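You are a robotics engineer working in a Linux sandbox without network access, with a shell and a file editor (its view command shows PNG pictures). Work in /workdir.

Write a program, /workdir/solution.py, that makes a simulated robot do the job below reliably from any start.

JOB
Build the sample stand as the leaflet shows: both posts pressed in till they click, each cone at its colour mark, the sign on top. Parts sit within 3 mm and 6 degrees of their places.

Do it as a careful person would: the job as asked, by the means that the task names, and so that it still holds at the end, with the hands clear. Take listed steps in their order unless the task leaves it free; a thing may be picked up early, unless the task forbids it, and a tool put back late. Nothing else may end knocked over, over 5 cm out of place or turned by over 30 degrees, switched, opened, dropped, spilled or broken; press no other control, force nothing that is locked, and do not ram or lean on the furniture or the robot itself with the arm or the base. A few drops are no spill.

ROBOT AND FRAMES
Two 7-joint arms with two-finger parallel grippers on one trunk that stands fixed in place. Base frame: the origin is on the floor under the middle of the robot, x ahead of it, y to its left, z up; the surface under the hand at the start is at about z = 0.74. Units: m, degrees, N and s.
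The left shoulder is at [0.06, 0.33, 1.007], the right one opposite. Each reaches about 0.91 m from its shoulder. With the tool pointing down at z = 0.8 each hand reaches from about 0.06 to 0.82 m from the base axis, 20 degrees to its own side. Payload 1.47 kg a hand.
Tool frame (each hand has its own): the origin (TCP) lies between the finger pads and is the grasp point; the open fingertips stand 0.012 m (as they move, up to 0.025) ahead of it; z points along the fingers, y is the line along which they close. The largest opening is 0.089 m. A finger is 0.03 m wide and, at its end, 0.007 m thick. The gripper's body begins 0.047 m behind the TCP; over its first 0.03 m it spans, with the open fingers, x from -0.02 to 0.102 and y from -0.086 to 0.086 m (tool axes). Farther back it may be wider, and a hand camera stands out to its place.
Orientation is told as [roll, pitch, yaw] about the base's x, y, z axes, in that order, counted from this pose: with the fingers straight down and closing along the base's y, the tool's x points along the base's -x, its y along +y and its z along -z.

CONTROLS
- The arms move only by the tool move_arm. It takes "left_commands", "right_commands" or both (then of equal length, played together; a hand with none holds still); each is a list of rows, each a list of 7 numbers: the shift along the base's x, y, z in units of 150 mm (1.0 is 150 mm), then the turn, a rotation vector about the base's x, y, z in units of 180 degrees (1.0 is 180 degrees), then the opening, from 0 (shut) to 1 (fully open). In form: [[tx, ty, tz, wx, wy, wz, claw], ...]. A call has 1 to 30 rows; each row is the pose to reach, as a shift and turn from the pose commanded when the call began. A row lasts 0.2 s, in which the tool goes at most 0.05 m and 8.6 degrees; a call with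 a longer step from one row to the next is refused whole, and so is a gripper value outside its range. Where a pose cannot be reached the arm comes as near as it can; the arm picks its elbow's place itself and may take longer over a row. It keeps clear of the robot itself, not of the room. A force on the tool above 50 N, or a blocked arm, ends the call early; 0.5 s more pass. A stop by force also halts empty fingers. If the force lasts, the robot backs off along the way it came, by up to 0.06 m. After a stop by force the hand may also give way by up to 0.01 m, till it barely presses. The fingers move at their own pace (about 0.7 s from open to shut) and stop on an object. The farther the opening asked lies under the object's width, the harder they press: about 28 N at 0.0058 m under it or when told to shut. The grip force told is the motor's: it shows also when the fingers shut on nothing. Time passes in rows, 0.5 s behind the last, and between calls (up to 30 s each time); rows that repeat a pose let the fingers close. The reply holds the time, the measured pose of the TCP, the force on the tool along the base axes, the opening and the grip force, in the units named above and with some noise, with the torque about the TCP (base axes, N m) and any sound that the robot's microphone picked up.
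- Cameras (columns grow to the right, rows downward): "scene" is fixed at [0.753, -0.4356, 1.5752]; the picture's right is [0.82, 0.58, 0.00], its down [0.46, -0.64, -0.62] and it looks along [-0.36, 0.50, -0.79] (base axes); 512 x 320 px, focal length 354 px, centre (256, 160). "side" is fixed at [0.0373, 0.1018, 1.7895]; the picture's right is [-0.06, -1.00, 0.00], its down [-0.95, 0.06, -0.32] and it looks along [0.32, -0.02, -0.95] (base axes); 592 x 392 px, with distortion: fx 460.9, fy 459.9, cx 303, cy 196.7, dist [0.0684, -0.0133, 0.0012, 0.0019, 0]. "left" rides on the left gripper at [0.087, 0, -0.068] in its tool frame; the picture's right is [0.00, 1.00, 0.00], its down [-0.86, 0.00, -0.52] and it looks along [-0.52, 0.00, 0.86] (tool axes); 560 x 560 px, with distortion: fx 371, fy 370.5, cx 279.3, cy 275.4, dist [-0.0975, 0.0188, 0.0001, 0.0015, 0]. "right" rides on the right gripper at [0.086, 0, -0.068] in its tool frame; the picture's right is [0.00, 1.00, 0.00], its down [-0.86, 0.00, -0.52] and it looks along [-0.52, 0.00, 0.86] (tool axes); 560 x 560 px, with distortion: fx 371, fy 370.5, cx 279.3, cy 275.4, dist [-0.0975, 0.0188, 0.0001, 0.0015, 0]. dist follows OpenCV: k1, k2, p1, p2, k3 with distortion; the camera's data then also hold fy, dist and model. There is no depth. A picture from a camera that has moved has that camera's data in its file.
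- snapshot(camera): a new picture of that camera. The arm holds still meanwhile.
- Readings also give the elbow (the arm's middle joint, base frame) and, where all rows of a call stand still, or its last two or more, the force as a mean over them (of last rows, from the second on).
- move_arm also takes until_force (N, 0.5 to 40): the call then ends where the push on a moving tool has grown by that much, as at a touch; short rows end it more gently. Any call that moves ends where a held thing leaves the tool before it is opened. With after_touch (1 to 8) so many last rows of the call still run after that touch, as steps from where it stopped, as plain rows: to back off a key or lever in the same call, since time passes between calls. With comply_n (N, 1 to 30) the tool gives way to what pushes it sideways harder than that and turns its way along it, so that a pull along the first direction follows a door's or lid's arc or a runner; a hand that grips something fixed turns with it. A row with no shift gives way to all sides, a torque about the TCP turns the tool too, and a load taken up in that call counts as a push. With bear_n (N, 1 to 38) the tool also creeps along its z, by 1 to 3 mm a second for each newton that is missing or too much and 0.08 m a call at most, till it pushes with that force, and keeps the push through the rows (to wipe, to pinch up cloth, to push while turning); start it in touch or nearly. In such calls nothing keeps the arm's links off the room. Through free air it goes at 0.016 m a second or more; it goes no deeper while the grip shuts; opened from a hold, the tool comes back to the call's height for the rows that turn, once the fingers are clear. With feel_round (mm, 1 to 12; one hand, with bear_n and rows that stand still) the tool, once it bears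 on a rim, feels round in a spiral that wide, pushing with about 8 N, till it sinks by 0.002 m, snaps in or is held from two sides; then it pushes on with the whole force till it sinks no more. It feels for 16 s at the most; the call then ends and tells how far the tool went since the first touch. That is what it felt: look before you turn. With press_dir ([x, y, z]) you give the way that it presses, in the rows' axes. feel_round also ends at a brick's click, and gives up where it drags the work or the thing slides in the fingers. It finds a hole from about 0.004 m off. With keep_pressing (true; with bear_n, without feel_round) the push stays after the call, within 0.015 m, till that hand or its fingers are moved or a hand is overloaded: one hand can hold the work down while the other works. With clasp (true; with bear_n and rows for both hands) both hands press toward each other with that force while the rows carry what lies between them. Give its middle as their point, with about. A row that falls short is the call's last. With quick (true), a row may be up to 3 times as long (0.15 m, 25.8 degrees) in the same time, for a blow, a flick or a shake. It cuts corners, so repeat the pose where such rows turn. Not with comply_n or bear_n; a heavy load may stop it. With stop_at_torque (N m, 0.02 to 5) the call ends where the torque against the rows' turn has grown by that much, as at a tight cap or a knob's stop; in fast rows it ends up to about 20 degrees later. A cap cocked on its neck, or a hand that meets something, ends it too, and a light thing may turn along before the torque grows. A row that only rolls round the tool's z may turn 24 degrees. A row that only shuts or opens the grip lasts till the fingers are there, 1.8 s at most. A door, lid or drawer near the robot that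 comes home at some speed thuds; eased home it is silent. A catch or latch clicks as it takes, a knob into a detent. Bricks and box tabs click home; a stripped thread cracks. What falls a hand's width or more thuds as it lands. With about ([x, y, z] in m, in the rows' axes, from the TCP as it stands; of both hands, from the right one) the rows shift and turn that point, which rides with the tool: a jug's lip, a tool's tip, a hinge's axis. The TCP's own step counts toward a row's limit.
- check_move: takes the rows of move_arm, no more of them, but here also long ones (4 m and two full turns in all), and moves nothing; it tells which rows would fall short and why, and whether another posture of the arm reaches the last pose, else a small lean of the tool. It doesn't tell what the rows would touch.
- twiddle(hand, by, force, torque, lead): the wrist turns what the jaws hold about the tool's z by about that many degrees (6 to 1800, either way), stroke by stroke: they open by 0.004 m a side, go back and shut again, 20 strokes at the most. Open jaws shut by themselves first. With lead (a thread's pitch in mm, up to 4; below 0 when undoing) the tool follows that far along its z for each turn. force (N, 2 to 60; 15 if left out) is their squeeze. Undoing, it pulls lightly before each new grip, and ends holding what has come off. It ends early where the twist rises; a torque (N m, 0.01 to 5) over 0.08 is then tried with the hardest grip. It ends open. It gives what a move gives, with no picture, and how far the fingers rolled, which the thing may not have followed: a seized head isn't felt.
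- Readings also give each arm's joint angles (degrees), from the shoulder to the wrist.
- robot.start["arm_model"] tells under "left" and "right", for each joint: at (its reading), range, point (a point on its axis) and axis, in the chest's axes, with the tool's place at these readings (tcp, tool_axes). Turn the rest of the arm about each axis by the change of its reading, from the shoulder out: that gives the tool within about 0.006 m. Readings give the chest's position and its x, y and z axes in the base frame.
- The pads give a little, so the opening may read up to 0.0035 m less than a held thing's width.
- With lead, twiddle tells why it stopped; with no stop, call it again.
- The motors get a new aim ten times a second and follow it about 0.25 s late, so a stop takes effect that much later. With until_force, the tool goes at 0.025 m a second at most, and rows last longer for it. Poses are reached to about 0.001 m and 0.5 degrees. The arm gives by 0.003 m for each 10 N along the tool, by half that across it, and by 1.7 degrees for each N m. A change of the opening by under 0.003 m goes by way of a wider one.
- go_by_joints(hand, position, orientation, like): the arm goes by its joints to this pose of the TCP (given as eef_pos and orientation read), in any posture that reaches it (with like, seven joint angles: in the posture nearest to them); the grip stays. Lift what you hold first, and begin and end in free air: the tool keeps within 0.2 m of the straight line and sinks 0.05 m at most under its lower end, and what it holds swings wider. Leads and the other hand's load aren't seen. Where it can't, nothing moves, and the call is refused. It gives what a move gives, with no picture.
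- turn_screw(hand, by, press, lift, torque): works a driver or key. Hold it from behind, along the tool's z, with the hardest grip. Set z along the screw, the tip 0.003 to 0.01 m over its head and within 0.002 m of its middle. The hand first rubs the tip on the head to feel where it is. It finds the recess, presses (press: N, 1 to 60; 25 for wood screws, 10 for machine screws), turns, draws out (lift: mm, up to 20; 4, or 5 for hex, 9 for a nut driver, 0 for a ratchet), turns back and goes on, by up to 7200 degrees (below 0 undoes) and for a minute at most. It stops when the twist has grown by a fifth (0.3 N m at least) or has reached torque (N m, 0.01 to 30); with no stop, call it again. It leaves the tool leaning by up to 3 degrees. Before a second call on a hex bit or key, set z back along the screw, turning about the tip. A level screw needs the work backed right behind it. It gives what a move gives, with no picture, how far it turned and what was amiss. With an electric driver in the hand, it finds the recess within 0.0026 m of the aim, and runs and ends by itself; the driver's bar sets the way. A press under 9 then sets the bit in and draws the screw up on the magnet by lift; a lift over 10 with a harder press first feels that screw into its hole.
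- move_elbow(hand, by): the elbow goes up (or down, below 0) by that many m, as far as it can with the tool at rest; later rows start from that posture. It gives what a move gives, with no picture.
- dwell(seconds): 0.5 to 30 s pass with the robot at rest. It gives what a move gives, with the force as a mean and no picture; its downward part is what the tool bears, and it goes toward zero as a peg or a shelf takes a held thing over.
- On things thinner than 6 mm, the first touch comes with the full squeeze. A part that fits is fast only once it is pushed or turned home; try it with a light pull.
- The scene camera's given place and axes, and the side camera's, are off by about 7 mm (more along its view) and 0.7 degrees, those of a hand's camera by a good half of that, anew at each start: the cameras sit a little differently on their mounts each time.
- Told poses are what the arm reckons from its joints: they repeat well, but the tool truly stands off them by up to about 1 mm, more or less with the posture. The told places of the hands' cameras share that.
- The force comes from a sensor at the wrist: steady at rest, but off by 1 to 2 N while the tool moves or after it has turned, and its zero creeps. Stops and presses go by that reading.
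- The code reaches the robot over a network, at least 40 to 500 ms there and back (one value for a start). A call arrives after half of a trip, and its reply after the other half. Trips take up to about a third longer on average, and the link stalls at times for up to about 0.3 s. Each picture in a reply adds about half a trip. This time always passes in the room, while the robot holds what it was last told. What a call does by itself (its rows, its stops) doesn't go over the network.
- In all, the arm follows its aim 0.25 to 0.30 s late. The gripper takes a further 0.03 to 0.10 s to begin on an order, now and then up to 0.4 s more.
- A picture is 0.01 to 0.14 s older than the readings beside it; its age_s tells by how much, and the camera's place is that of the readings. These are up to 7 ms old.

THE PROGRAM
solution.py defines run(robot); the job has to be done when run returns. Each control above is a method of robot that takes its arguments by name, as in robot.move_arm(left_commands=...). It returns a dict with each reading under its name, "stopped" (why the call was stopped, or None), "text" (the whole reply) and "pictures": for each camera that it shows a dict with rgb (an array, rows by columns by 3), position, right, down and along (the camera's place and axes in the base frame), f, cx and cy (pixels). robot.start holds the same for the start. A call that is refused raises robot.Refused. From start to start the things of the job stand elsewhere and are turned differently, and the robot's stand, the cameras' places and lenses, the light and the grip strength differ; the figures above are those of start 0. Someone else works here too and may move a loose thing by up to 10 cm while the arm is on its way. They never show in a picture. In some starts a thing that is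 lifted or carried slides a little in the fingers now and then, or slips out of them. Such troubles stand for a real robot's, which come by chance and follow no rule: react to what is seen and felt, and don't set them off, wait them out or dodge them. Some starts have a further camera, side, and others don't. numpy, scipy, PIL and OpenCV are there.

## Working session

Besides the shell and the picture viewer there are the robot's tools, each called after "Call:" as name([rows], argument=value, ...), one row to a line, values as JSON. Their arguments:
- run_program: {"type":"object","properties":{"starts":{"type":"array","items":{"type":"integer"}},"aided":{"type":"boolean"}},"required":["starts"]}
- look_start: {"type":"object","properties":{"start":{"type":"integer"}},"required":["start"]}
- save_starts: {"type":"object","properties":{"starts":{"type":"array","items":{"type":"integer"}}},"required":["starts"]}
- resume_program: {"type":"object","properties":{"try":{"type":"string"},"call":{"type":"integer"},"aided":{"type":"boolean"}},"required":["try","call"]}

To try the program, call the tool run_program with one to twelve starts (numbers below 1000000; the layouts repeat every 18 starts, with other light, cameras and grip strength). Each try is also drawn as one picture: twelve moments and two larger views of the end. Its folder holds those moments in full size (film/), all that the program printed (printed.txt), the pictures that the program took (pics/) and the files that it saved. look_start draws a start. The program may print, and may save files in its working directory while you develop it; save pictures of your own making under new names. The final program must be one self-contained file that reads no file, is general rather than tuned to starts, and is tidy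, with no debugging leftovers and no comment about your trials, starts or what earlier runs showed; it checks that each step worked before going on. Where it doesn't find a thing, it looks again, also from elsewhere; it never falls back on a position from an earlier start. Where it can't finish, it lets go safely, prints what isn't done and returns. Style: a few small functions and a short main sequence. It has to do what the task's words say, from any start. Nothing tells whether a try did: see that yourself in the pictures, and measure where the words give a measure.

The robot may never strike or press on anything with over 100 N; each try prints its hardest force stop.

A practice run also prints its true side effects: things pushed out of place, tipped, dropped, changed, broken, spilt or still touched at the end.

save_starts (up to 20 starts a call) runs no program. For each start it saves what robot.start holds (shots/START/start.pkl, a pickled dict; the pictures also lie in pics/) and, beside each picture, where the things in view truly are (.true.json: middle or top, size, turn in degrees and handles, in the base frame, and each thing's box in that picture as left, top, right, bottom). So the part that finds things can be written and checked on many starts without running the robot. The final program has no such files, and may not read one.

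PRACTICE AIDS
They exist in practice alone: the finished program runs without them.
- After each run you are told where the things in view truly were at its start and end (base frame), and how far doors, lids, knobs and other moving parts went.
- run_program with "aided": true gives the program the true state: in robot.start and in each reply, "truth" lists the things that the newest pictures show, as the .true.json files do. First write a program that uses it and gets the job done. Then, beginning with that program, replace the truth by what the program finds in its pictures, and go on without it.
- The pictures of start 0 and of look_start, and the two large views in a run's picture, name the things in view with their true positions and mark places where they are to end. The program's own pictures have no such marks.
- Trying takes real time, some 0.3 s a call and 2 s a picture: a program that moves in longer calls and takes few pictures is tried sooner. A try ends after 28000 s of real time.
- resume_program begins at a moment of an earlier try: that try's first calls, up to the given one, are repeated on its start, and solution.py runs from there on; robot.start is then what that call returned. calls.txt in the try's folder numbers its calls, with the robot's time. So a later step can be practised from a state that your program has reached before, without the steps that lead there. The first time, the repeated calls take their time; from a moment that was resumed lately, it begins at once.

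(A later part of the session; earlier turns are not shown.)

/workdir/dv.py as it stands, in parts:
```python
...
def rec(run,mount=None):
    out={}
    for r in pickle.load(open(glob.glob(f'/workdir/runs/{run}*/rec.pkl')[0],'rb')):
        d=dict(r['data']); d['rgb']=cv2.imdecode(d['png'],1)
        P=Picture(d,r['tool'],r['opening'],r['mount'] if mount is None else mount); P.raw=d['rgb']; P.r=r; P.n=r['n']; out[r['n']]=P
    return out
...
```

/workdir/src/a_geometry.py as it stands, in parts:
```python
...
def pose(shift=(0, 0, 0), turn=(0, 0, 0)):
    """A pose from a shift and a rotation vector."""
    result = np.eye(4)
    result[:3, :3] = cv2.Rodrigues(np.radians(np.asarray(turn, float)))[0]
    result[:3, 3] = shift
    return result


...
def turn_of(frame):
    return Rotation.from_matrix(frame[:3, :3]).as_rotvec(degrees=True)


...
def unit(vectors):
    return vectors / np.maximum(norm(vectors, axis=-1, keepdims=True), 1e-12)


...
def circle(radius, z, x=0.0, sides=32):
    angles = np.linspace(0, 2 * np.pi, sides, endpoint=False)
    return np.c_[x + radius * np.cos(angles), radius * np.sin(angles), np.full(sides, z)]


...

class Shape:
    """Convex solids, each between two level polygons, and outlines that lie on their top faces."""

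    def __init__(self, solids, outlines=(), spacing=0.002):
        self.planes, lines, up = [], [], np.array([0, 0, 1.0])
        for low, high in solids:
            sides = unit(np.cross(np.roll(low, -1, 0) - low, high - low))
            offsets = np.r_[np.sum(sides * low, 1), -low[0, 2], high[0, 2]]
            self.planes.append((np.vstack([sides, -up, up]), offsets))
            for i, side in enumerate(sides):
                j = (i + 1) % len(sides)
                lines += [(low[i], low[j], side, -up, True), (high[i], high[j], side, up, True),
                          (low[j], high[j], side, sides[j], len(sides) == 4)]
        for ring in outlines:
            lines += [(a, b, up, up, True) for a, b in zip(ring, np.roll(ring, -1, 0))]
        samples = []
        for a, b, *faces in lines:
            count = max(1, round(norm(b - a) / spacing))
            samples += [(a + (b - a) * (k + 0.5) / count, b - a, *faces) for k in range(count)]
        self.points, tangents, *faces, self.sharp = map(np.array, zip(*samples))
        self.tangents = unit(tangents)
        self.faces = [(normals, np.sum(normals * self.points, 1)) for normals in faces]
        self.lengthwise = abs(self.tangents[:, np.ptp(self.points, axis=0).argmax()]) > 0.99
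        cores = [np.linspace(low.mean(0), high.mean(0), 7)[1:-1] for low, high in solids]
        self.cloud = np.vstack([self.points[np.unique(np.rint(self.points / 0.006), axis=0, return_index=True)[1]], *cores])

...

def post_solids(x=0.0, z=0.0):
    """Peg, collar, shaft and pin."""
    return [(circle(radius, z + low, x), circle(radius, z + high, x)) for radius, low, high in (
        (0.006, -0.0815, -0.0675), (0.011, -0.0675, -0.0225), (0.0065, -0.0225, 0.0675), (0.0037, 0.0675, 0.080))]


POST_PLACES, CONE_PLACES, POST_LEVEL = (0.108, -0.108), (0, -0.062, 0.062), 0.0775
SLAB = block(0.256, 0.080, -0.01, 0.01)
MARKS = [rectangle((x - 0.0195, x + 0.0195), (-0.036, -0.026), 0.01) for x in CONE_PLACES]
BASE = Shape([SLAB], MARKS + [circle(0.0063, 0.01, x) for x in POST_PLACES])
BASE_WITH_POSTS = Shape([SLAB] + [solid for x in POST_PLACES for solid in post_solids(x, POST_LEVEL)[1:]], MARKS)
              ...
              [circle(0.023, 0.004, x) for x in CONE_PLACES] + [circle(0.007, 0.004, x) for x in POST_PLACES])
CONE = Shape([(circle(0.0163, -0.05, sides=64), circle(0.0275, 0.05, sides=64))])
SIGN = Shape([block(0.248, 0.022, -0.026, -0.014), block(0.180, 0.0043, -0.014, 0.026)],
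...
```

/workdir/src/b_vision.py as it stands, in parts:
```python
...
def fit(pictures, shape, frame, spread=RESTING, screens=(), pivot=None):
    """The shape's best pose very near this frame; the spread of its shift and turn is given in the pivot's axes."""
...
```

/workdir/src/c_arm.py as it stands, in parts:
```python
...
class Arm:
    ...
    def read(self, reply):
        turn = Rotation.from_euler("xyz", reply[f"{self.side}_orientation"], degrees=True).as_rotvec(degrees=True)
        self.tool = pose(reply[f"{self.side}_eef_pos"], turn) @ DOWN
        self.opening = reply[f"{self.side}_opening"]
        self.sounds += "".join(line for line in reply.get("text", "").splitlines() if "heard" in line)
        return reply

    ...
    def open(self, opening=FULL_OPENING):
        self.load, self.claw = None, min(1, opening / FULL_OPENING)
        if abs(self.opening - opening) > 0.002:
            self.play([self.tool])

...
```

View /workdir/v/a.png

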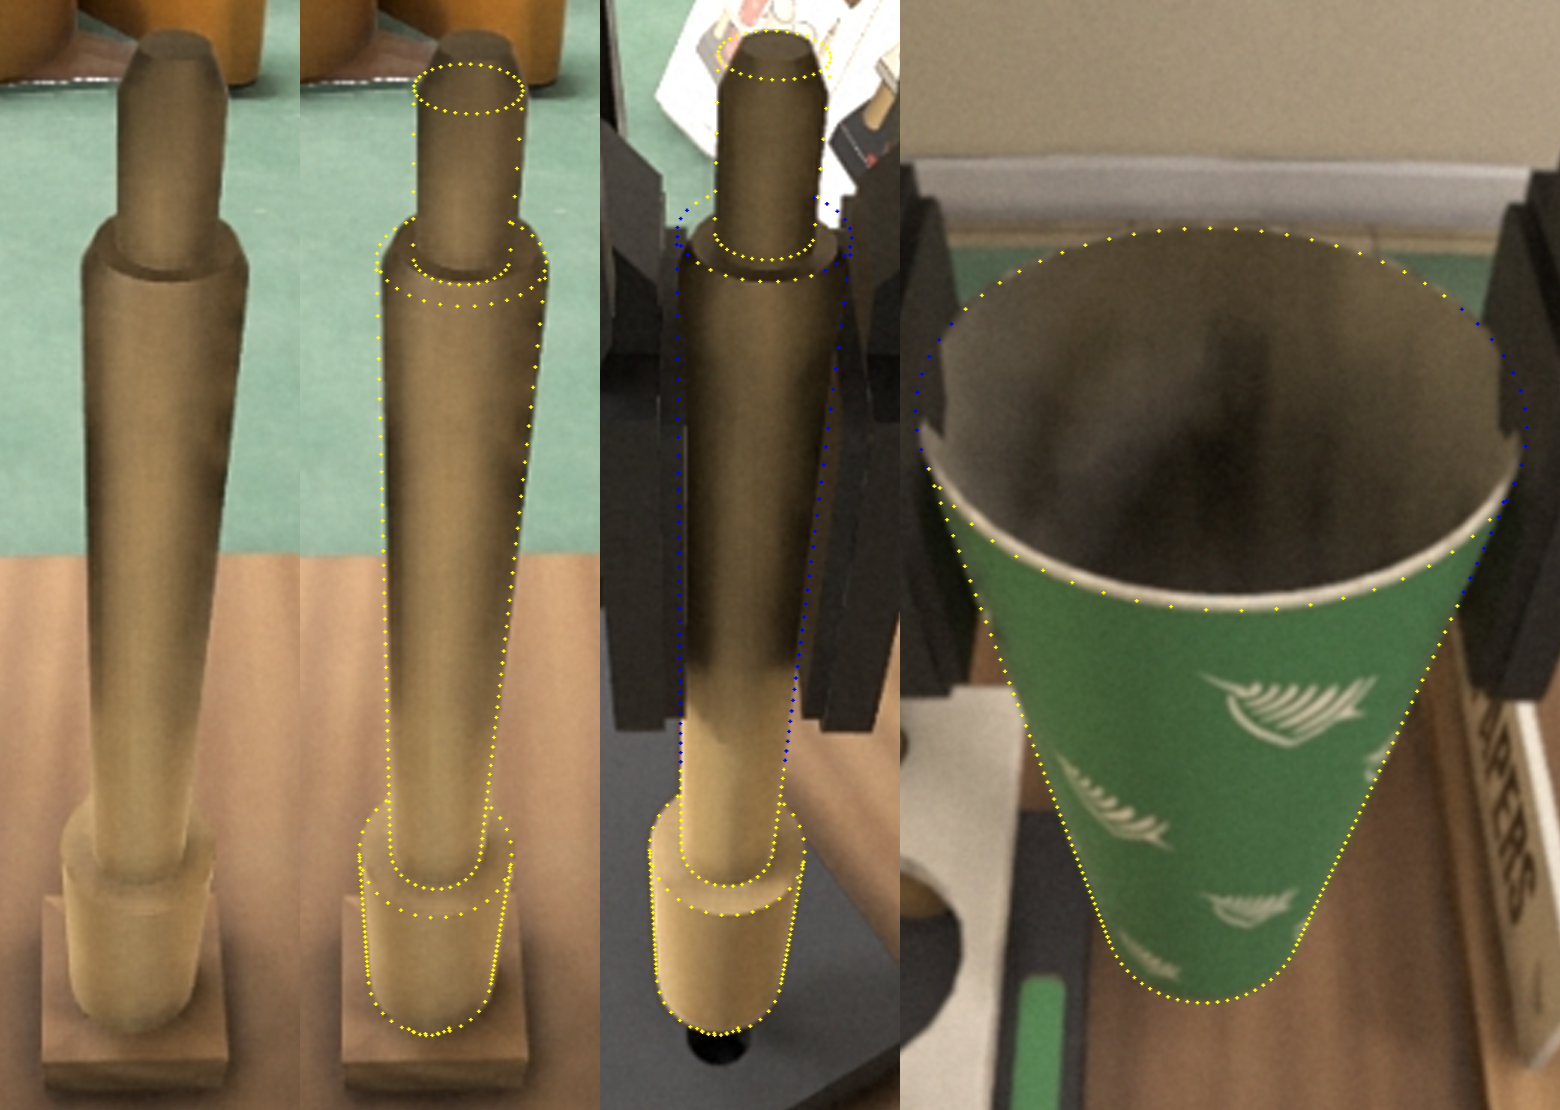

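```bash
cd /workdir; cat > /tmp/p.py <<'E'
s=open('src/a_geometry.py').read()
i=s.index('class Shape:'); j=s.index('        for ring in outlines:')
s=s[:i]+'''class Shape:
    """Convex solids, each a stack of level polygons, and outlines that lie on their top faces."""

    def __init__(self, solids, outlines=(), spacing=0.002):
        self.planes, lines, up = [], [], np.array([0, 0, 1.0])
        for rings in solids:
            count = len(rings[0])
            sides = [unit(np.cross(np.roll(low, -1, 0) - low, high - low)) for low, high in zip(rings, rings[1:])]
            normals = np.vstack([*sides, -up, up])
            self.planes.append((normals, (np.vstack(rings) @ normals.T).max(0)))
            faces = [np.tile(-up, (count, 1)), *sides, np.tile(up, (count, 1))]
            for k, ring in enumerate(rings):
                lines += zip(ring, np.roll(ring, -1, 0), faces[k], faces[k + 1], [k in (0, len(sides))] * count)
            for low, high, side in zip(rings, rings[1:], sides):
                lines += zip(low, high, side, np.roll(side, 1, 0), [count == 4] * count)
'''+s[j:]
s=s.replace("np.linspace(low.mean(0), high.mean(0), 7)[1:-1] for low, high in solids]","np.linspace(rings[0].mean(0), rings[-1].mean(0), 7)[1:-1] for rings in solids]")
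i=s.index('def post_solids'); j=s.index('POST_PLACES, CONE')
s=s[:i]+'''def post_solids(x=0.0, z=0.0):
    """Peg, collar, shaft and pin, from their radii and heights."""
    return [[circle(radius, z + height, x, 24) for radius, height in profile] for profile in (
        ((0.0048, -0.0815), (0.006, -0.0785), (0.006, -0.0675)),
        ((0.011, -0.0675), (0.011, -0.0225)),
        ((0.0065, -0.0225), (0.0065, 0.0655), (0.0053, 0.0675)),
        ((0.0037, 0.0675), (0.0037, 0.0785), (0.0025, 0.0815)))]


'''+s[j:]
s=s.replace("circle(0.0275, 0.05, sides=64))])","circle(0.0275, 0.05, sides=64))], [circle(0.0263, 0.05, sides=64)])")
open('src/a_geometry.py','w').write(s)
E
python /tmp/p.py; cat > t9.py <<'E'
from dv import *
from scipy.optimize import minimize
R=rec('008')
def build(v):
    v=v*1e-3
    return Shape([[circle(r,h,0,24) for r,h in p] for p in (((0.0048,-0.0815),(0.006,-0.0785),(0.006,-0.0675)),((v[0],-0.0675),(v[0],v[1])),((v[2],v[1]),(v[2],v[3]),(v[4],v[5])),((v[6],v[5]),(v[6],v[7]),(v[8],v[9])))])
v0=np.array([11,-22.5,6.5,65.5,5.3,67.5,3.7,78.5,2.5,81.5])
cases=[(21,(0.495,0.26,0.8355)),(22,(0.495,0.26,0.8355)),(34,(0.405,0.26,0.8355)),(35,(0.405,0.26,0.8355)),(27,(0.435,-0.038,0.8395)),(28,(0.435,-0.038,0.8395)),(20,(0.495,0.26,0.8355)),(33,(0.405,0.26,0.8355)),(26,(0.435,-0.038,0.8395)),(39,(0.435,0.178,0.8395))]
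def ev(v,pr=False):
    sh=build(v); t=0
    for n,c in cases[:10 if pr else 6]:
        s=fit([R[n]],sh,pose(c),(.002,.002,.001,.2,.2,.01)); t+=s.share
        if pr: print(n,((s.pose[:3,3]-c)*1e3).round(1),turn_of(s.pose).round(1),round(s.share,2))
    return t
ev(v0,True)
v=v0.copy()
for k in range(10):
    ds=np.array([-2,-1,0,1,2])*(0.15 if k in(0,2,4,6,8) else 0.5); sc=[ev(v+np.eye(10)[k]*d) for d in ds]; print(k,v[k],np.round(sc,2))
E
python t9.py
```

```text
21 [0.7 0.7 0.7] [-0.1 -0.1 -0. ] 0.76
22 [0.7 0.4 0.4] [-0.1 -0.  -0. ] 0.58
34 [0.6 0.3 0.4] [-0.  -0.1 -0. ] 0.71
35 [0.7 0.5 0.2] [-0.  -0.1  0. ] 0.57
27 [-1.2 -0.1  1.3] [-0.1  0.1  0. ] 0.75
28 [-1.1 -0.   0.9] [-0.  0.  0.] 0.79
20 [0.3 0.1 0.5] [-0.   0.1  0. ] 0.8
33 [ 0.7 -0.1  0.5] [-0.1  0.  -0. ] 0.74
26 [-0.7 -0.6  0.4] [0.  0.1 0. ] 0.77
39 [ 0.3 -0.2  0.8] [-0.   0.1  0. ] 0.79
0 11.0 [3.92 4.06 4.16 4.2  4.12]
1 -22.5 [4.02 4.32 4.16 4.15 4.1 ]
2 6.5 [3.84 4.03 4.16 3.99 3.72]
3 65.5 [4.13 4.13 4.16 4.26 4.09]
4 5.3 [4.11 4.1  4.16 4.19 4.24]
5 67.5 [4.21 4.12 4.16 4.18 4.1 ]
6 3.7 [3.98 4.1  4.16 4.2  4.16]
7 78.5 [4.09 4.12 4.16 4.14 4.11]
8 2.5 [4.12 4.13 4.16 4.11 4.13]
9 81.5 [3.96 4.07 4.16 4.31 4.06]
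```

```bash
cd /workdir && ls && cat mk.sh && cat src/a_geometry.py
```

```text
__pycache__
dv.py
lg.sh
lib0.py
m4.pkl
mk.sh
mont.py
mounts.pkl
pics
runs
shots
solution.py
src
start0
t1.py
t2.py
t3.py
t4.py
t5.py
t6.py
t7.py
t8.py
t9.py
tab.py
tl.py
v
#!/bin/bash
cd /workdir
if [ "$1" = final ]; then cat src/[a-y]_*.py > solution.py; else cat src/[a-y]_*.py src/z_dev.py $1 > solution.py; fi
python -m py_compile solution.py && wc -l solution.py
"""Builds the sample stand: posts into the base, then the hole plate, the cones and the sign.

Every part is found by fitting its known shape to the edges in the hand cameras' pictures.
Poses are 4 x 4 matrices; lengths are in m and angles in degrees.
"""
from collections import namedtuple
from functools import lru_cache
from itertools import cycle, product

import cv2
import numpy as np
from scipy.optimize import least_squares
from scipy.spatial.transform import Rotation

inv, norm = np.linalg.inv, np.linalg.norm

TABLE = 0.740
BOARD = TABLE + 0.012
FULL_OPENING = 0.0888


class Trouble(Exception):
    """A step that did not work out."""


# ---------------------------------------------------------------- poses

def pose(shift=(0, 0, 0), turn=(0, 0, 0)):
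    """A pose from a shift and a rotation vector."""
    result = np.eye(4)
    result[:3, :3] = cv2.Rodrigues(np.radians(np.asarray(turn, float)))[0]
    result[:3, 3] = shift
    return result


def yawed(angle):
    return pose(turn=(0, 0, angle))


def turn_of(frame):
    return Rotation.from_matrix(frame[:3, :3]).as_rotvec(degrees=True)


def apply(frame, points):
    return np.asarray(points) @ frame[:3, :3].T + frame[:3, 3]


def nudged(frame, step):
    """The frame shifted by step[:3] and turned about its origin by step[3:], in the outer axes."""
    result = pose(turn=step[3:]) @ frame
    result[:3, 3] = frame[:3, 3] + step[:3]
    return result


def raised(frame, height):
    return pose((0, 0, height)) @ frame


def backed(tool, distance):
    return tool @ pose((0, 0, -distance))


def apart(frame, other):
    return norm((frame - other)[:3, 3])


def unit(vectors):
    return vectors / np.maximum(norm(vectors, axis=-1, keepdims=True), 1e-12)


def lean_of(direction):
    """The shortest turn from straight up to this direction, as a rotation vector."""
    return unit(np.cross((0, 0, 1), direction)) * np.degrees(np.arccos(np.clip(direction[2], -1, 1)))


def levelled(frame):
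    """The frame set upright if it is nearly so."""
    lean = lean_of(frame[:3, 2])
    return nudged(frame, np.r_[0, 0, 0, -lean]) if norm(lean) < 3 else frame


def grid(reach, count, axes=np.eye(3)[:2]):
    return np.array(list(product(np.linspace(-reach, reach, count), repeat=len(axes)))) @ axes


DOWN = pose(turn=(0, 180, 0))


# ---------------------------------------------------------------- shapes

def rectangle(x, y, z):
    return np.array([(x[0], y[0], z), (x[1], y[0], z), (x[1], y[1], z), (x[0], y[1], z)], float)


def circle(radius, z, x=0.0, sides=32):
    angles = np.linspace(0, 2 * np.pi, sides, endpoint=False)
    return np.c_[x + radius * np.cos(angles), radius * np.sin(angles), np.full(sides, z)]


def block(length, width, low, high):
    return [rectangle((-length / 2, length / 2), (-width / 2, width / 2), z) for z in (low, high)]


class Shape:
    """Convex solids, each a stack of level polygons, and outlines that lie on their top faces."""

    def __init__(self, solids, outlines=(), spacing=0.002):
        self.planes, lines, up = [], [], np.array([0, 0, 1.0])
        for rings in solids:
            count = len(rings[0])
            sides = [unit(np.cross(np.roll(low, -1, 0) - low, high - low)) for low, high in zip(rings, rings[1:])]
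            normals = np.vstack([*sides, -up, up])
            self.planes.append((normals, (np.vstack(rings) @ normals.T).max(0)))
            faces = [np.tile(-up, (count, 1)), *sides, np.tile(up, (count, 1))]
            for k, ring in enumerate(rings):
                lines += zip(ring, np.roll(ring, -1, 0), faces[k], faces[k + 1], [k in (0, len(sides))] * count)
            for low, high, side in zip(rings, rings[1:], sides):
                lines += zip(low, high, side, np.roll(side, 1, 0), [count == 4] * count)
        for ring in outlines:
            lines += [(a, b, up, up, True) for a, b in zip(ring, np.roll(ring, -1, 0))]
        samples = []
        for a, b, *faces in lines:
            count = max(1, round(norm(b - a) / spacing))
            samples += [(a + (b - a) * (k + 0.5) / count, b - a, *faces) for k in range(count)]
        self.points, tangents, *faces, self.sharp = map(np.array, zip(*samples))
        self.tangents = unit(tangents)
        self.faces = [(normals, np.sum(normals * self.points, 1)) for normals in faces]
        self.lengthwise = abs(self.tangents[:, np.ptp(self.points, axis=0).argmax()]) > 0.99
        cores = [np.linspace(rings[0].mean(0), rings[-1].mean(0), 7)[1:-1] for rings in solids]
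        self.cloud = np.vstack([self.points[np.unique(np.rint(self.points / 0.006), axis=0, return_index=True)[1]], *cores])

    def distance(self, points):
        """How far the points lie outside the shape, at least; below zero inside."""
        return np.min([(points @ normals.T - offsets).max(-1) for normals, offsets in self.planes], 0)

    def hides(self, points, eye, margin=-0.0004):
        """Which of the points the shape hides from the eye."""
        hidden = np.zeros(len(points), bool)
        for normals, offsets in self.planes:
            rate = (eye - points) @ normals.T + 1e-12
            crossing = (offsets + margin - points @ normals.T) / rate
            hidden |= np.where(rate < 0, crossing, 0).max(1) < np.where(rate > 0, crossing, 1).min(1)
        return hidden

    def edges(self, eye, count):
        """The numbers of about so many points on the edges that the eye sees."""
        front_a, front_b = (normals @ eye > offsets for normals, offsets in self.faces)
        shown = np.flatnonzero((front_a != front_b) | (front_a & self.sharp))
        shown = shown[::max(1, len(shown) // count)]
        return shown[~self.hides(self.points[shown], eye)] if len(self.planes) > 1 else shown


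Body = namedtuple("Body", "shape pose")


def lowest(body):
    return apply(body.pose, body.shape.cloud)[:, 2].min()


def clearance(body, others, enough=0.03):
    """About how far a body is from the nearest of the others; below zero where they overlap."""
    own, least = apply(body.pose, body.shape.cloud), enough
    for other in others:
        theirs = apply(other.pose, other.shape.cloud)
        for points, solid, corners in ((own, other, theirs), (theirs, body, own)):
            near = points[np.all((points > corners.min(0) - enough) & (points < corners.max(0) + enough), 1)]
            least = solid.shape.distance(apply(inv(solid.pose), near)).min(initial=least)
    return least


def post_solids(x=0.0, z=0.0):
    """Peg, collar, shaft and pin, from their radii and heights."""
    return [[circle(radius, z + height, x, 24) for radius, height in profile] for profile in (
        ((0.0048, -0.0815), (0.006, -0.0785), (0.006, -0.0675)),
        ((0.011, -0.0675), (0.011, -0.0225)),
        ((0.0065, -0.0225), (0.0065, 0.0655), (0.0053, 0.0675)),
        ((0.0037, 0.0675), (0.0037, 0.0785), (0.0025, 0.0815)))]


POST_PLACES, CONE_PLACES, POST_LEVEL = (0.108, -0.108), (0, -0.062, 0.062), 0.0775
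SLAB = block(0.256, 0.080, -0.01, 0.01)
MARKS = [rectangle((x - 0.0195, x + 0.0195), (-0.036, -0.026), 0.01) for x in CONE_PLACES]
BASE = Shape([SLAB], MARKS + [circle(0.0063, 0.01, x) for x in POST_PLACES])
BASE_WITH_POSTS = Shape([SLAB] + [solid for x in POST_PLACES for solid in post_solids(x, POST_LEVEL)[1:]], MARKS)
POST = Shape(post_solids())
PLATE = Shape([block(0.248, 0.058, -0.004, 0.004)],
              [circle(0.023, 0.004, x) for x in CONE_PLACES] + [circle(0.007, 0.004, x) for x in POST_PLACES])
CONE = Shape([(circle(0.0163, -0.05, sides=64), circle(0.0275, 0.05, sides=64))], [circle(0.0263, 0.05, sides=64)])
SIGN = Shape([block(0.248, 0.022, -0.026, -0.014), block(0.180, 0.0043, -0.014, 0.026)],
             [circle(0.004, -0.014, x, 16) for x in POST_PLACES])
LEAFLET = Shape([(rectangle((-0.21, 0.21), (-0.0965, 0.0965), -0.1325), rectangle((-0.21, 0.21), (0.064, 0.066), 0.1325))],
                spacing=0.005)


def finger_solids(opening):
    """The fingers and their links, in the tool's axes; the tips move ahead as they close."""
    tip, solids = np.sqrt(0.055 ** 2 - (opening / 2 - 0.009) ** 2) - 0.030, []
    for side in (-1, 1):
        def section(half_width, thickness, z):
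            return rectangle((-half_width, half_width), sorted((side * opening / 2, side * (opening / 2 + thickness))), z)
        solids += [(section(0.015, 0.015, tip - 0.035), section(0.015, 0.007, tip)),
                   (section(0.02, 0.045, -0.06), section(0.017, 0.03, tip - 0.035))]
    return solids


@lru_cache(maxsize=None)
def hand_shape(millimetres):
    """The fingers at this opening, with the gripper's body, the camera and the wrist."""
    camera = [rectangle((0.02, 0.102), (-0.025, 0.025), z) for z in (-0.11, -0.05)]
    wrist = [circle(0.07, z, sides=12) for z in (-0.32, -0.17)]
    body = [block(0.04, 0.16, -0.077, -0.05), block(0.08, 0.11, -0.17, -0.07)]
    return Shape(finger_solids(millimetres / 1000) + body + [camera, wrist], spacing=0.004)


def hand(tool, opening):
    return Body(hand_shape(round(opening * 1000)), tool)
```

```bash
cd /workdir && cat src/b_vision.py src/c_arm.py
```

```text
# ---------------------------------------------------------------- seeing

Sighting = namedtuple("Sighting", "pose share views")  # share of the edges borne out; how many whole views they make
RESTING = (0.006, 0.006, 0.004, 1, 1, 3)


class Picture:
    """A hand camera's picture, with the camera's pose and the hand's own outline."""

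    def __init__(self, data, tool, opening, mount):
        self.rgb = cv2.GaussianBlur(np.asarray(data["rgb"], np.float32), (0, 0), 0.8)
        self.focal = np.array([data["f"], data.get("fy", data["f"])])
        self.centre = np.array([data["cx"], data["cy"]])
        self.lens = data.get("dist", np.zeros(5))
        axes = Rotation.from_matrix(np.transpose([data["right"], data["down"], data["along"]]))
        self.told = pose(data["position"], axes.as_rotvec(degrees=True))
        self.camera = self.told @ mount
        self.fingers = Body(Shape(finger_solids(opening), spacing=0.05), tool)
        self.maps = {}

    def project(self, points):
        """Pixels of points that are given in the camera's axes."""
        depth = np.maximum(points[..., 2], 1e-3)
        x, y = points[..., 0] / depth, points[..., 1] / depth
        k1, k2, p1, p2, _ = self.lens
        r2 = np.minimum(x * x + y * y, 2)
        radial = 1 + r2 * (k1 + k2 * r2)
        bent = np.stack([x * radial + 2 * p1 * x * y + p2 * (r2 + 2 * x * x),
                         y * radial + 2 * p2 * x * y + p1 * (r2 + 2 * y * y)], -1)
        return bent * self.focal + self.centre

    def pixels(self, points):
        return self.project(apply(inv(self.camera), points))

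    def shows(self, points, screens=()):
        """Which points lie in the picture and not behind the fingers or one of the screening bodies."""
        pixels = self.pixels(points)
        shown = np.all((pixels > 3) & (pixels < np.array(self.rgb.shape[1::-1]) - 4), 1)
        for body, margin in [(self.fingers, 0.002)] + [(screen, 0.0005) for screen in screens]:
            own = inv(body.pose)
            shown[shown] = ~body.shape.hides(apply(own, points[shown]), apply(own, self.camera[:3, 3]), margin)
        return shown

    def colours(self, pixels):
        places = np.float32(pixels).reshape(len(pixels), -1, 2)
        found = cv2.remap(self.rgb, places, None, cv2.INTER_LINEAR, borderMode=cv2.BORDER_REPLICATE)
        return found.reshape(*pixels.shape[:-1], 3)

    def outline(self, shape, frame, count=400):
        """The numbers of a shape's edge points that face the camera, their pixels and the edges' normals there."""
        seen = inv(self.camera) @ frame
        shown = shape.edges(inv(seen)[:3, 3], count)
        pixels = self.project(apply(seen, shape.points[shown]))
        along = unit(self.project(apply(seen, shape.points[shown] + 1e-4 * shape.tangents[shown])) - pixels)
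        return shown, pixels, along[:, ::-1] * (1, -1)

    def nearness(self, blur):
        """For 8 directions, how near each pixel is to an edge across that direction, less the clutter around."""
        if blur not in self.maps:
            tone = 60 * np.sqrt(self.rgb + 10)
            dx, dy = cv2.Sobel(tone, -1, 1, 0), cv2.Sobel(tone, -1, 0, 1)
            edges = cv2.Canny(np.int16(dx), np.int16(dy), 40, 80, L2gradient=True) > 0
            doubled = np.sum((dx + 1j * dy) ** 2, 2)
            maps = []
            for k in range(8):
                aligned = edges & (abs(np.angle(doubled * np.exp(-1j * k * np.pi / 4))) < 0.65)
                near = np.exp(-(cv2.distanceTransform(np.uint8(~aligned), cv2.DIST_L2, 3) / blur) ** 2)
                maps.append(np.pad(near - 0.6 * cv2.blur(near, (51, 51)), 1))
            self.maps[blur] = np.array(maps)
        return self.maps[blur]

    def scores(self, shape, frame, shifts, blur):
        """For each shift of the frame, how well the shape's edges lie on the picture's, and the share in view."""
        maps = self.nearness(blur)
        shown, _, normals = self.outline(shape, frame, 100)
        some = np.linspace(0, len(shown) - 1, 80).astype(int)
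        directions = np.rint(np.arctan2(normals[some, 1], normals[some, 0]) * 8 / np.pi).astype(int) % 8
        seen = apply(inv(self.camera) @ frame, shape.points[shown[some]]) + (shifts @ self.camera[:3, :3])[:, None]
        pixels = np.rint(self.project(seen) + 1).astype(int).clip(0, np.array(maps.shape[:0:-1]) - 1)
        found = maps[directions, pixels[..., 1], pixels[..., 0]]
        return found.mean(1), (found != 0).mean(1)

    def match(self, shape, frame, reach, screens=()):
        """For each edge point in view: its number, the picture's clearest edge within reach, its normal and strength."""
        outline = self.outline(shape, frame)
        in_view = self.shows(apply(frame, shape.points[outline[0]]), screens)
        shown, pixels, normals = (column[in_view] for column in outline)
        if not len(shown):
            return shown, pixels, normals, np.zeros(0)
        offsets = np.arange(-reach - 1.5, reach + 1.6, 0.5)
        lines = pixels[:, None] + offsets[:, None] * normals[:, None]
        along = normals[:, None, ::-1] * (1, -1)
        left, middle, right = (np.sqrt(self.colours(lines + k * along) + 10) for k in (-1, 0, 1))
        profile = (left + middle + right) / 3
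        slope = norm(profile[:, 2:] - profile[:, :-2], axis=2)
        skew = norm(right - left, axis=2)[:, 2:-2] / 2
        before, peak, after = slope[:, :-2], slope[:, 1:-1], slope[:, 2:]
        clear = (peak >= before) & (peak > after) & (peak > 0.12) & (skew < 0.5 * peak)
        worth = clear * np.sqrt(peak) * np.exp(-(offsets[2:-2] / reach) ** 2)
        best = (np.arange(len(shown)), worth.argmax(1))
        fine = 0.25 * (before - after)[best] / np.minimum((before - 2 * peak + after)[best], -1e-6)
        found = pixels + (offsets[2:-2][best[1]] + fine.clip(-0.25, 0.25))[:, None] * normals
        return shown, found, normals, clear[best] * np.minimum(1, peak[best] / 0.4)


def align(pictures, shape, frame, spread, screens, pivot, reaches):
    """Moves the shape onto the pictures' edges; gives its pose, and which edge points show and are borne out."""
    spread, unknown, own = np.asarray(spread, float), np.zeros(6), inv(pivot) @ frame

    def moved(guess):
        return pivot @ pose(*np.split(guess * spread, 2)) @ own

    def misfit(guess):
        return np.concatenate([np.sum((picture.pixels(apply(moved(guess), shape.points[shown])) - found) * normals, 1)
                               for picture, (shown, found, normals, _) in zip(pictures, matches)])

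    for reach in reaches:
        matches = [picture.match(shape, moved(unknown), reach, screens) for picture in pictures]
        strength = np.concatenate([match[3] for match in matches])
        for _ in range(3):
            errors = misfit(unknown)
            slopes = np.transpose([(misfit(unknown + step) - errors) / 1e-3 for step in 1e-3 * np.eye(6)])
            weighted = slopes.T * strength / (1 + (errors / (0.25 * reach)) ** 2) ** 2
            unknown -= np.linalg.solve(weighted @ slopes + np.eye(6), weighted @ errors + unknown)
    return moved(unknown), np.concatenate([match[0] for match in matches]), strength * (abs(misfit(unknown)) < 1.2)


def fit(pictures, shape, frame, spread=RESTING, screens=(), pivot=None):
    """The shape's best pose very near this frame; the spread of its shift and turn is given in the pivot's axes."""
    pivot = pose(frame[:3, 3]) if pivot is None else pivot
    frame, shown, borne = align(pictures, shape, frame, spread, screens, pivot, (6, 4, 3, 2, 2))
    if len(pictures) > 1:  # each picture may be off by a little of its own
        singly = [align([picture], shape, frame, [0.0002] * 3 + [0.01] * 3, screens, pivot, (3, 2))[1:] for picture in pictures]
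        shown, borne = map(np.concatenate, zip(*singly))
    lengthwise = shape.lengthwise[shown]
    share = np.sqrt(np.prod([(borne[edges].sum() + 3) / (edges.sum() + 5) for edges in (lengthwise, ~lengthwise)]))
    return Sighting(frame, share, len(shown) / np.mean([len(picture.outline(shape, frame)[0]) for picture in pictures]))


def clearest(sightings):
    return max(sightings, key=lambda sighting: sighting.share, default=None)


def search(pictures, shape, frames, shifts, blur, keep):
    """The few best and unlike poses, with their scores, that the frames give with these shifts."""
    ranked, best = [], []
    for frame in frames:
        score, in_view = np.sum([picture.scores(shape, frame, shifts, blur) for picture in pictures], 0)
        score /= np.sqrt(np.maximum(in_view, 0.7))
        ranked.append((score.max(), pose(shifts[score.argmax()]) @ frame))
    for score, frame in sorted(ranked, key=lambda entry: -entry[0]):
        if len(best) < keep and all(apart(frame, other) > 0.012 or norm(frame - other) > 0.4 for _, other in best):
            best.append((score, frame))
    return best


def sweep(pictures, shape, rests, level=TABLE + 0.008, keep=8):
    """Likely poses of a shape that rests anywhere in view, in one of these ways, at about this level."""
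    cells = np.array(list(product(np.arange(0.2, 0.85, 0.08), np.arange(-0.64, 0.65, 0.08), [level])))
    cells = [cell for cell in cells if any(norm(cell - picture.camera[:3, 3]) < 0.7
                                           and picture.shows(cell + grid(0.04, 2)).any() for picture in pictures)]
    rough = search(pictures, shape, [pose(cell) @ rest for cell in cells for rest in rests], grid(0.036, 10), 6, 6 * keep)
    shifts = np.vstack([grid(0.008, 7) + (0, 0, height) for height in (-0.008, 0.004)])
    likely = [search(pictures, shape, [nudged(frame, (0, 0, 0, 0, 0, turn)) for turn in np.arange(-4.5, 5, 1.5)], shifts, 2.5, 1)[0]
              for _, frame in rough]
    return [frame for _, frame in sorted(likely, key=lambda entry: -entry[0])[:keep]]


def track(pictures, shape, frame, screens=(), spread=RESTING):
    """The shape's best pose within about a centimetre and a few degrees of this frame."""
    frames = [nudged(frame, (0, 0, 0, 0, 0, turn)) for turn in (0, -2, 2, -4, 4)]
    _, nearby = search(pictures, shape, frames, grid(0.012, 17), 3, 1)[0]
    here, there = (fit(pictures, shape, start, spread, screens) for start in (frame, nearby))
    return there if there.share > here.share + 0.03 else here


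def track_held(picture, shape, frame):
    """The best pose near this frame of a shape between the pads, where it may have slid or swung."""
    tool = picture.fingers.pose
    swung = [tool @ pose(turn=(0, swing, 0)) @ inv(tool) @ frame for swing in np.arange(-30, 31, 2)]
    slid = search([picture], shape, swung, grid(0.021, 22, tool[:3, ::2].T[:2]), 5, 4)
    here, *there = (fit([picture], shape, start, (0.004, 0.001, 0.004, 1, 3, 1), pivot=tool)
                    for start in [frame] + [start for _, start in slid])
    return clearest(there) if clearest(there).share > here.share + 0.03 else here


def calibrate(pictures, sightings):
    """From sightings of the base from several sides: the camera's offset from its told pose, and the base's pose."""
    spread = np.array([[0.005] * 3 + [0.4] * 3, [0.02, 0.02, 0.002, 0.1, 0.1, 3]] + [[0.0005] * 3 + [0.12] * 3] * len(pictures))
    start = raised(levelled(sightings[0].pose), BOARD + 0.01 - sightings[0].pose[2, 3])
    points = [BASE.cloud[picture.shows(apply(sighting.pose, BASE.cloud))][::8] for picture, sighting in zip(pictures, sightings)]
    seen = [picture.pixels(apply(sighting.pose, some)) for picture, sighting, some in zip(pictures, sightings, points)]

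    def misfit(guess):
        mount, base, *slips = guess.reshape(-1, 6) * spread
        errors = [picture.project(apply(inv(nudged(picture.told, slip) @ pose(mount[:3], mount[3:]))
                                        @ nudged(start, base), some)) - pixels
                  for picture, slip, some, pixels in zip(pictures, slips, points, seen)]
        return np.r_[guess, np.concatenate(errors).ravel()]

    mount, base, *_ = least_squares(misfit, np.zeros(spread.size), loss="soft_l1", f_scale=2).x.reshape(-1, 6) * spread
    return pose(mount[:3], mount[3:]), nudged(start, base)


def tint(pictures, points, normals, screens=()):
    """The hue of a surface, from green (below zero) to red; None if too little of it faces the cameras."""
    colours = []
    for picture in pictures:
        facing = np.sum(unit(picture.camera[:3, 3] - points) * normals, 1) > 0.15
        shown = points[facing & picture.shows(points, screens)]
        colours += list(picture.colours(picture.pixels(shown))) if len(shown) else []
    return np.median([np.log((red + 5) / (green + 5)) for red, green, _ in colours]) if len(colours) >= 10 else None


# ---------------------------------------------------------------- moving

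class Arm:
    """One arm with its gripper and its camera."""

    def __init__(self, robot, side):
        self.robot, self.side = robot, side
        self.outward = 1 if side == "left" else -1
        self.shoulder = np.array([0.06, 0.33 * self.outward, 1.007])
        self.home = pose((0.32, 0.47 * self.outward, 1.08), (0, 0, 75 * self.outward)) @ DOWN
        self.mount, self.claw = np.eye(4), 1.0
        self.load = None  # the body that the fingers hold, in the tool's axes
        self.mark_tints, self.sounds = [], ""
        self.read(robot.start)

    def read(self, reply):
        turn = Rotation.from_euler("xyz", reply[f"{self.side}_orientation"], degrees=True).as_rotvec(degrees=True)
        self.tool = pose(reply[f"{self.side}_eef_pos"], turn) @ DOWN
        self.opening = reply[f"{self.side}_opening"]
        self.sounds += "".join(line for line in reply.get("text", "").splitlines() if "heard" in line)
        return reply

    def look(self):
        data = self.robot.snapshot(camera=self.side)["pictures"][self.side]
        return Picture(data, self.tool, self.opening, self.mount)

    def bodies(self, tool):
        """The hand and what it holds, with the tool at this pose."""
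        held = [Body(self.load.shape, tool @ self.load.pose)] if self.load else []
        return [hand(tool, self.opening)] + held

    def angles(self, tool):
        """The tool's lean, the bearing of the wrist from the shoulder, and the wrist's roll from that bearing."""
        lean = lean_of(-tool[:3, 2])
        upright = pose(turn=-lean) @ tool @ DOWN
        wrist = backed(tool, 0.247)[:3, 3] - self.shoulder
        bearing = np.degrees(np.arctan2(wrist[1], wrist[0]))
        return lean, bearing, (np.degrees(np.arctan2(upright[1, 0], upright[0, 0])) - bearing) % 360

    def stretch(self, tool):
        """The distance from the shoulder to the middle of the wrist, as a share of the arm's length."""
        wrist = backed(tool, 0.247)[:3, 3] - self.shoulder
        return norm(wrist - 0.076 * unit(wrist - tool[:3, 2] * (wrist @ tool[:3, 2]))) / 0.625

    def way(self, waypoints, step=0.035, turn=7.5):
        """Poses on straight lines from the tool through the waypoints, with the wrist rolling the way that it can."""
        tools = []
        for start, end in zip([self.tool, *waypoints], waypoints):
            first, last = (np.r_[tool[:3, 3], lean, bearing + roll]
                           for tool in (start, end) for lean, bearing, roll in [self.angles(tool)])
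            change = last - first
            count = int(max(norm(change[:3]) / step, (norm(change[3:6]) + abs(change[6])) / turn)) + 1
            tools += [pose(at[:3], at[3:6]) @ yawed(at[6]) @ DOWN for at in np.linspace(first, last, count + 1)[1:]]
        return tools

    def commands(self, tools):
        rows = [[*(tool - self.tool)[:3, 3] / 0.15, *turn_of(tool @ inv(self.tool)) / 180, self.claw] for tool in tools]
        return {f"{self.side}_commands": np.array(rows).tolist()}

    def reaches(self, waypoints):
        try:
            return "fall short" not in self.robot.check_move(**self.commands(self.way(waypoints, 0.3, 45)))["text"]
        except self.robot.Refused:
            return False

    def play(self, tools, **options):
        """One call through these poses; tells whether it was stopped."""
        try:
            reply = self.read(self.robot.move_arm(**self.commands(tools), **options))
        except self.robot.Refused as refusal:
            raise Trouble(f"a move was refused ({refusal})")
        if self.load and self.opening < 0.5 * self.width:
            self.load = None
            raise Trouble("it slipped out of the fingers")
        return bool(reply["stopped"])

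    def move(self, *waypoints):
        """Goes through free air."""
        tools = self.way(waypoints) + [waypoints[-1]] * 2
        for some in np.array_split(tools, len(tools) // 22 + 1):
            if self.play(some) or apart(self.tool, some[-1]) > 0.01:
                raise Trouble("the arm did not get where it was sent")

    def feel_to(self, goal, force, step=0.002, **options):
        """Goes slowly to the goal, or till it touches something; tells whether it did touch."""
        tools = self.way([goal], step)
        return any(self.play(some, until_force=force, **options) for some in np.array_split(tools, len(tools) // 30 + 1))

    def open(self, opening=FULL_OPENING):
        self.load, self.claw = None, min(1, opening / FULL_OPENING)
        if abs(self.opening - opening) > 0.002:
            self.play([self.tool])

    def grasp(self, body, width):
        self.claw = 0
        self.play([self.tool])
        if not -max(0.008, 0.15 * width) < self.opening - width < 0.005 or self.opening < 0.5 * width:
            raise Trouble("the fingers did not close on it")
        self.load, self.width = Body(body.shape, inv(self.tool) @ body.pose), self.opening

    def unwind(self):
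        """Goes home by the joints, into a posture from which the whole table can be worked."""
        self.open()
        for height in (0, 0.04, -0.04):
            try:
                self.read(self.robot.go_by_joints(
                    hand=self.side, position=[0.38, 0.40 * self.outward, 1.08 + height],
                    orientation=[0, 0, 45 * self.outward], like=[-10, -25, 0, 120, 0, 85, -145]))
                return
            except self.robot.Refused:
                continue


def travel(arm, goal, obstacles, margin=0.015):
    """Rises, crosses over at the lowest level that clears everything, and comes down to the goal."""
    for level in np.arange(min(arm.tool[2, 3], goal[2, 3]), 1.16, 0.015):
        corners = [raised(tool, max(0, level - tool[2, 3])) for tool in (arm.tool, goal)]
        crossing = arm.way(corners, 0.015)[len(arm.way(corners[:1], 0.015)) - 1:]
        if all(lowest(body) > BOARD + 0.03 and clearance(body, obstacles) > margin
               for tool in crossing for body in arm.bodies(tool)):
            return arm.move(*corners, goal)
    raise Trouble("there is no free way")
```

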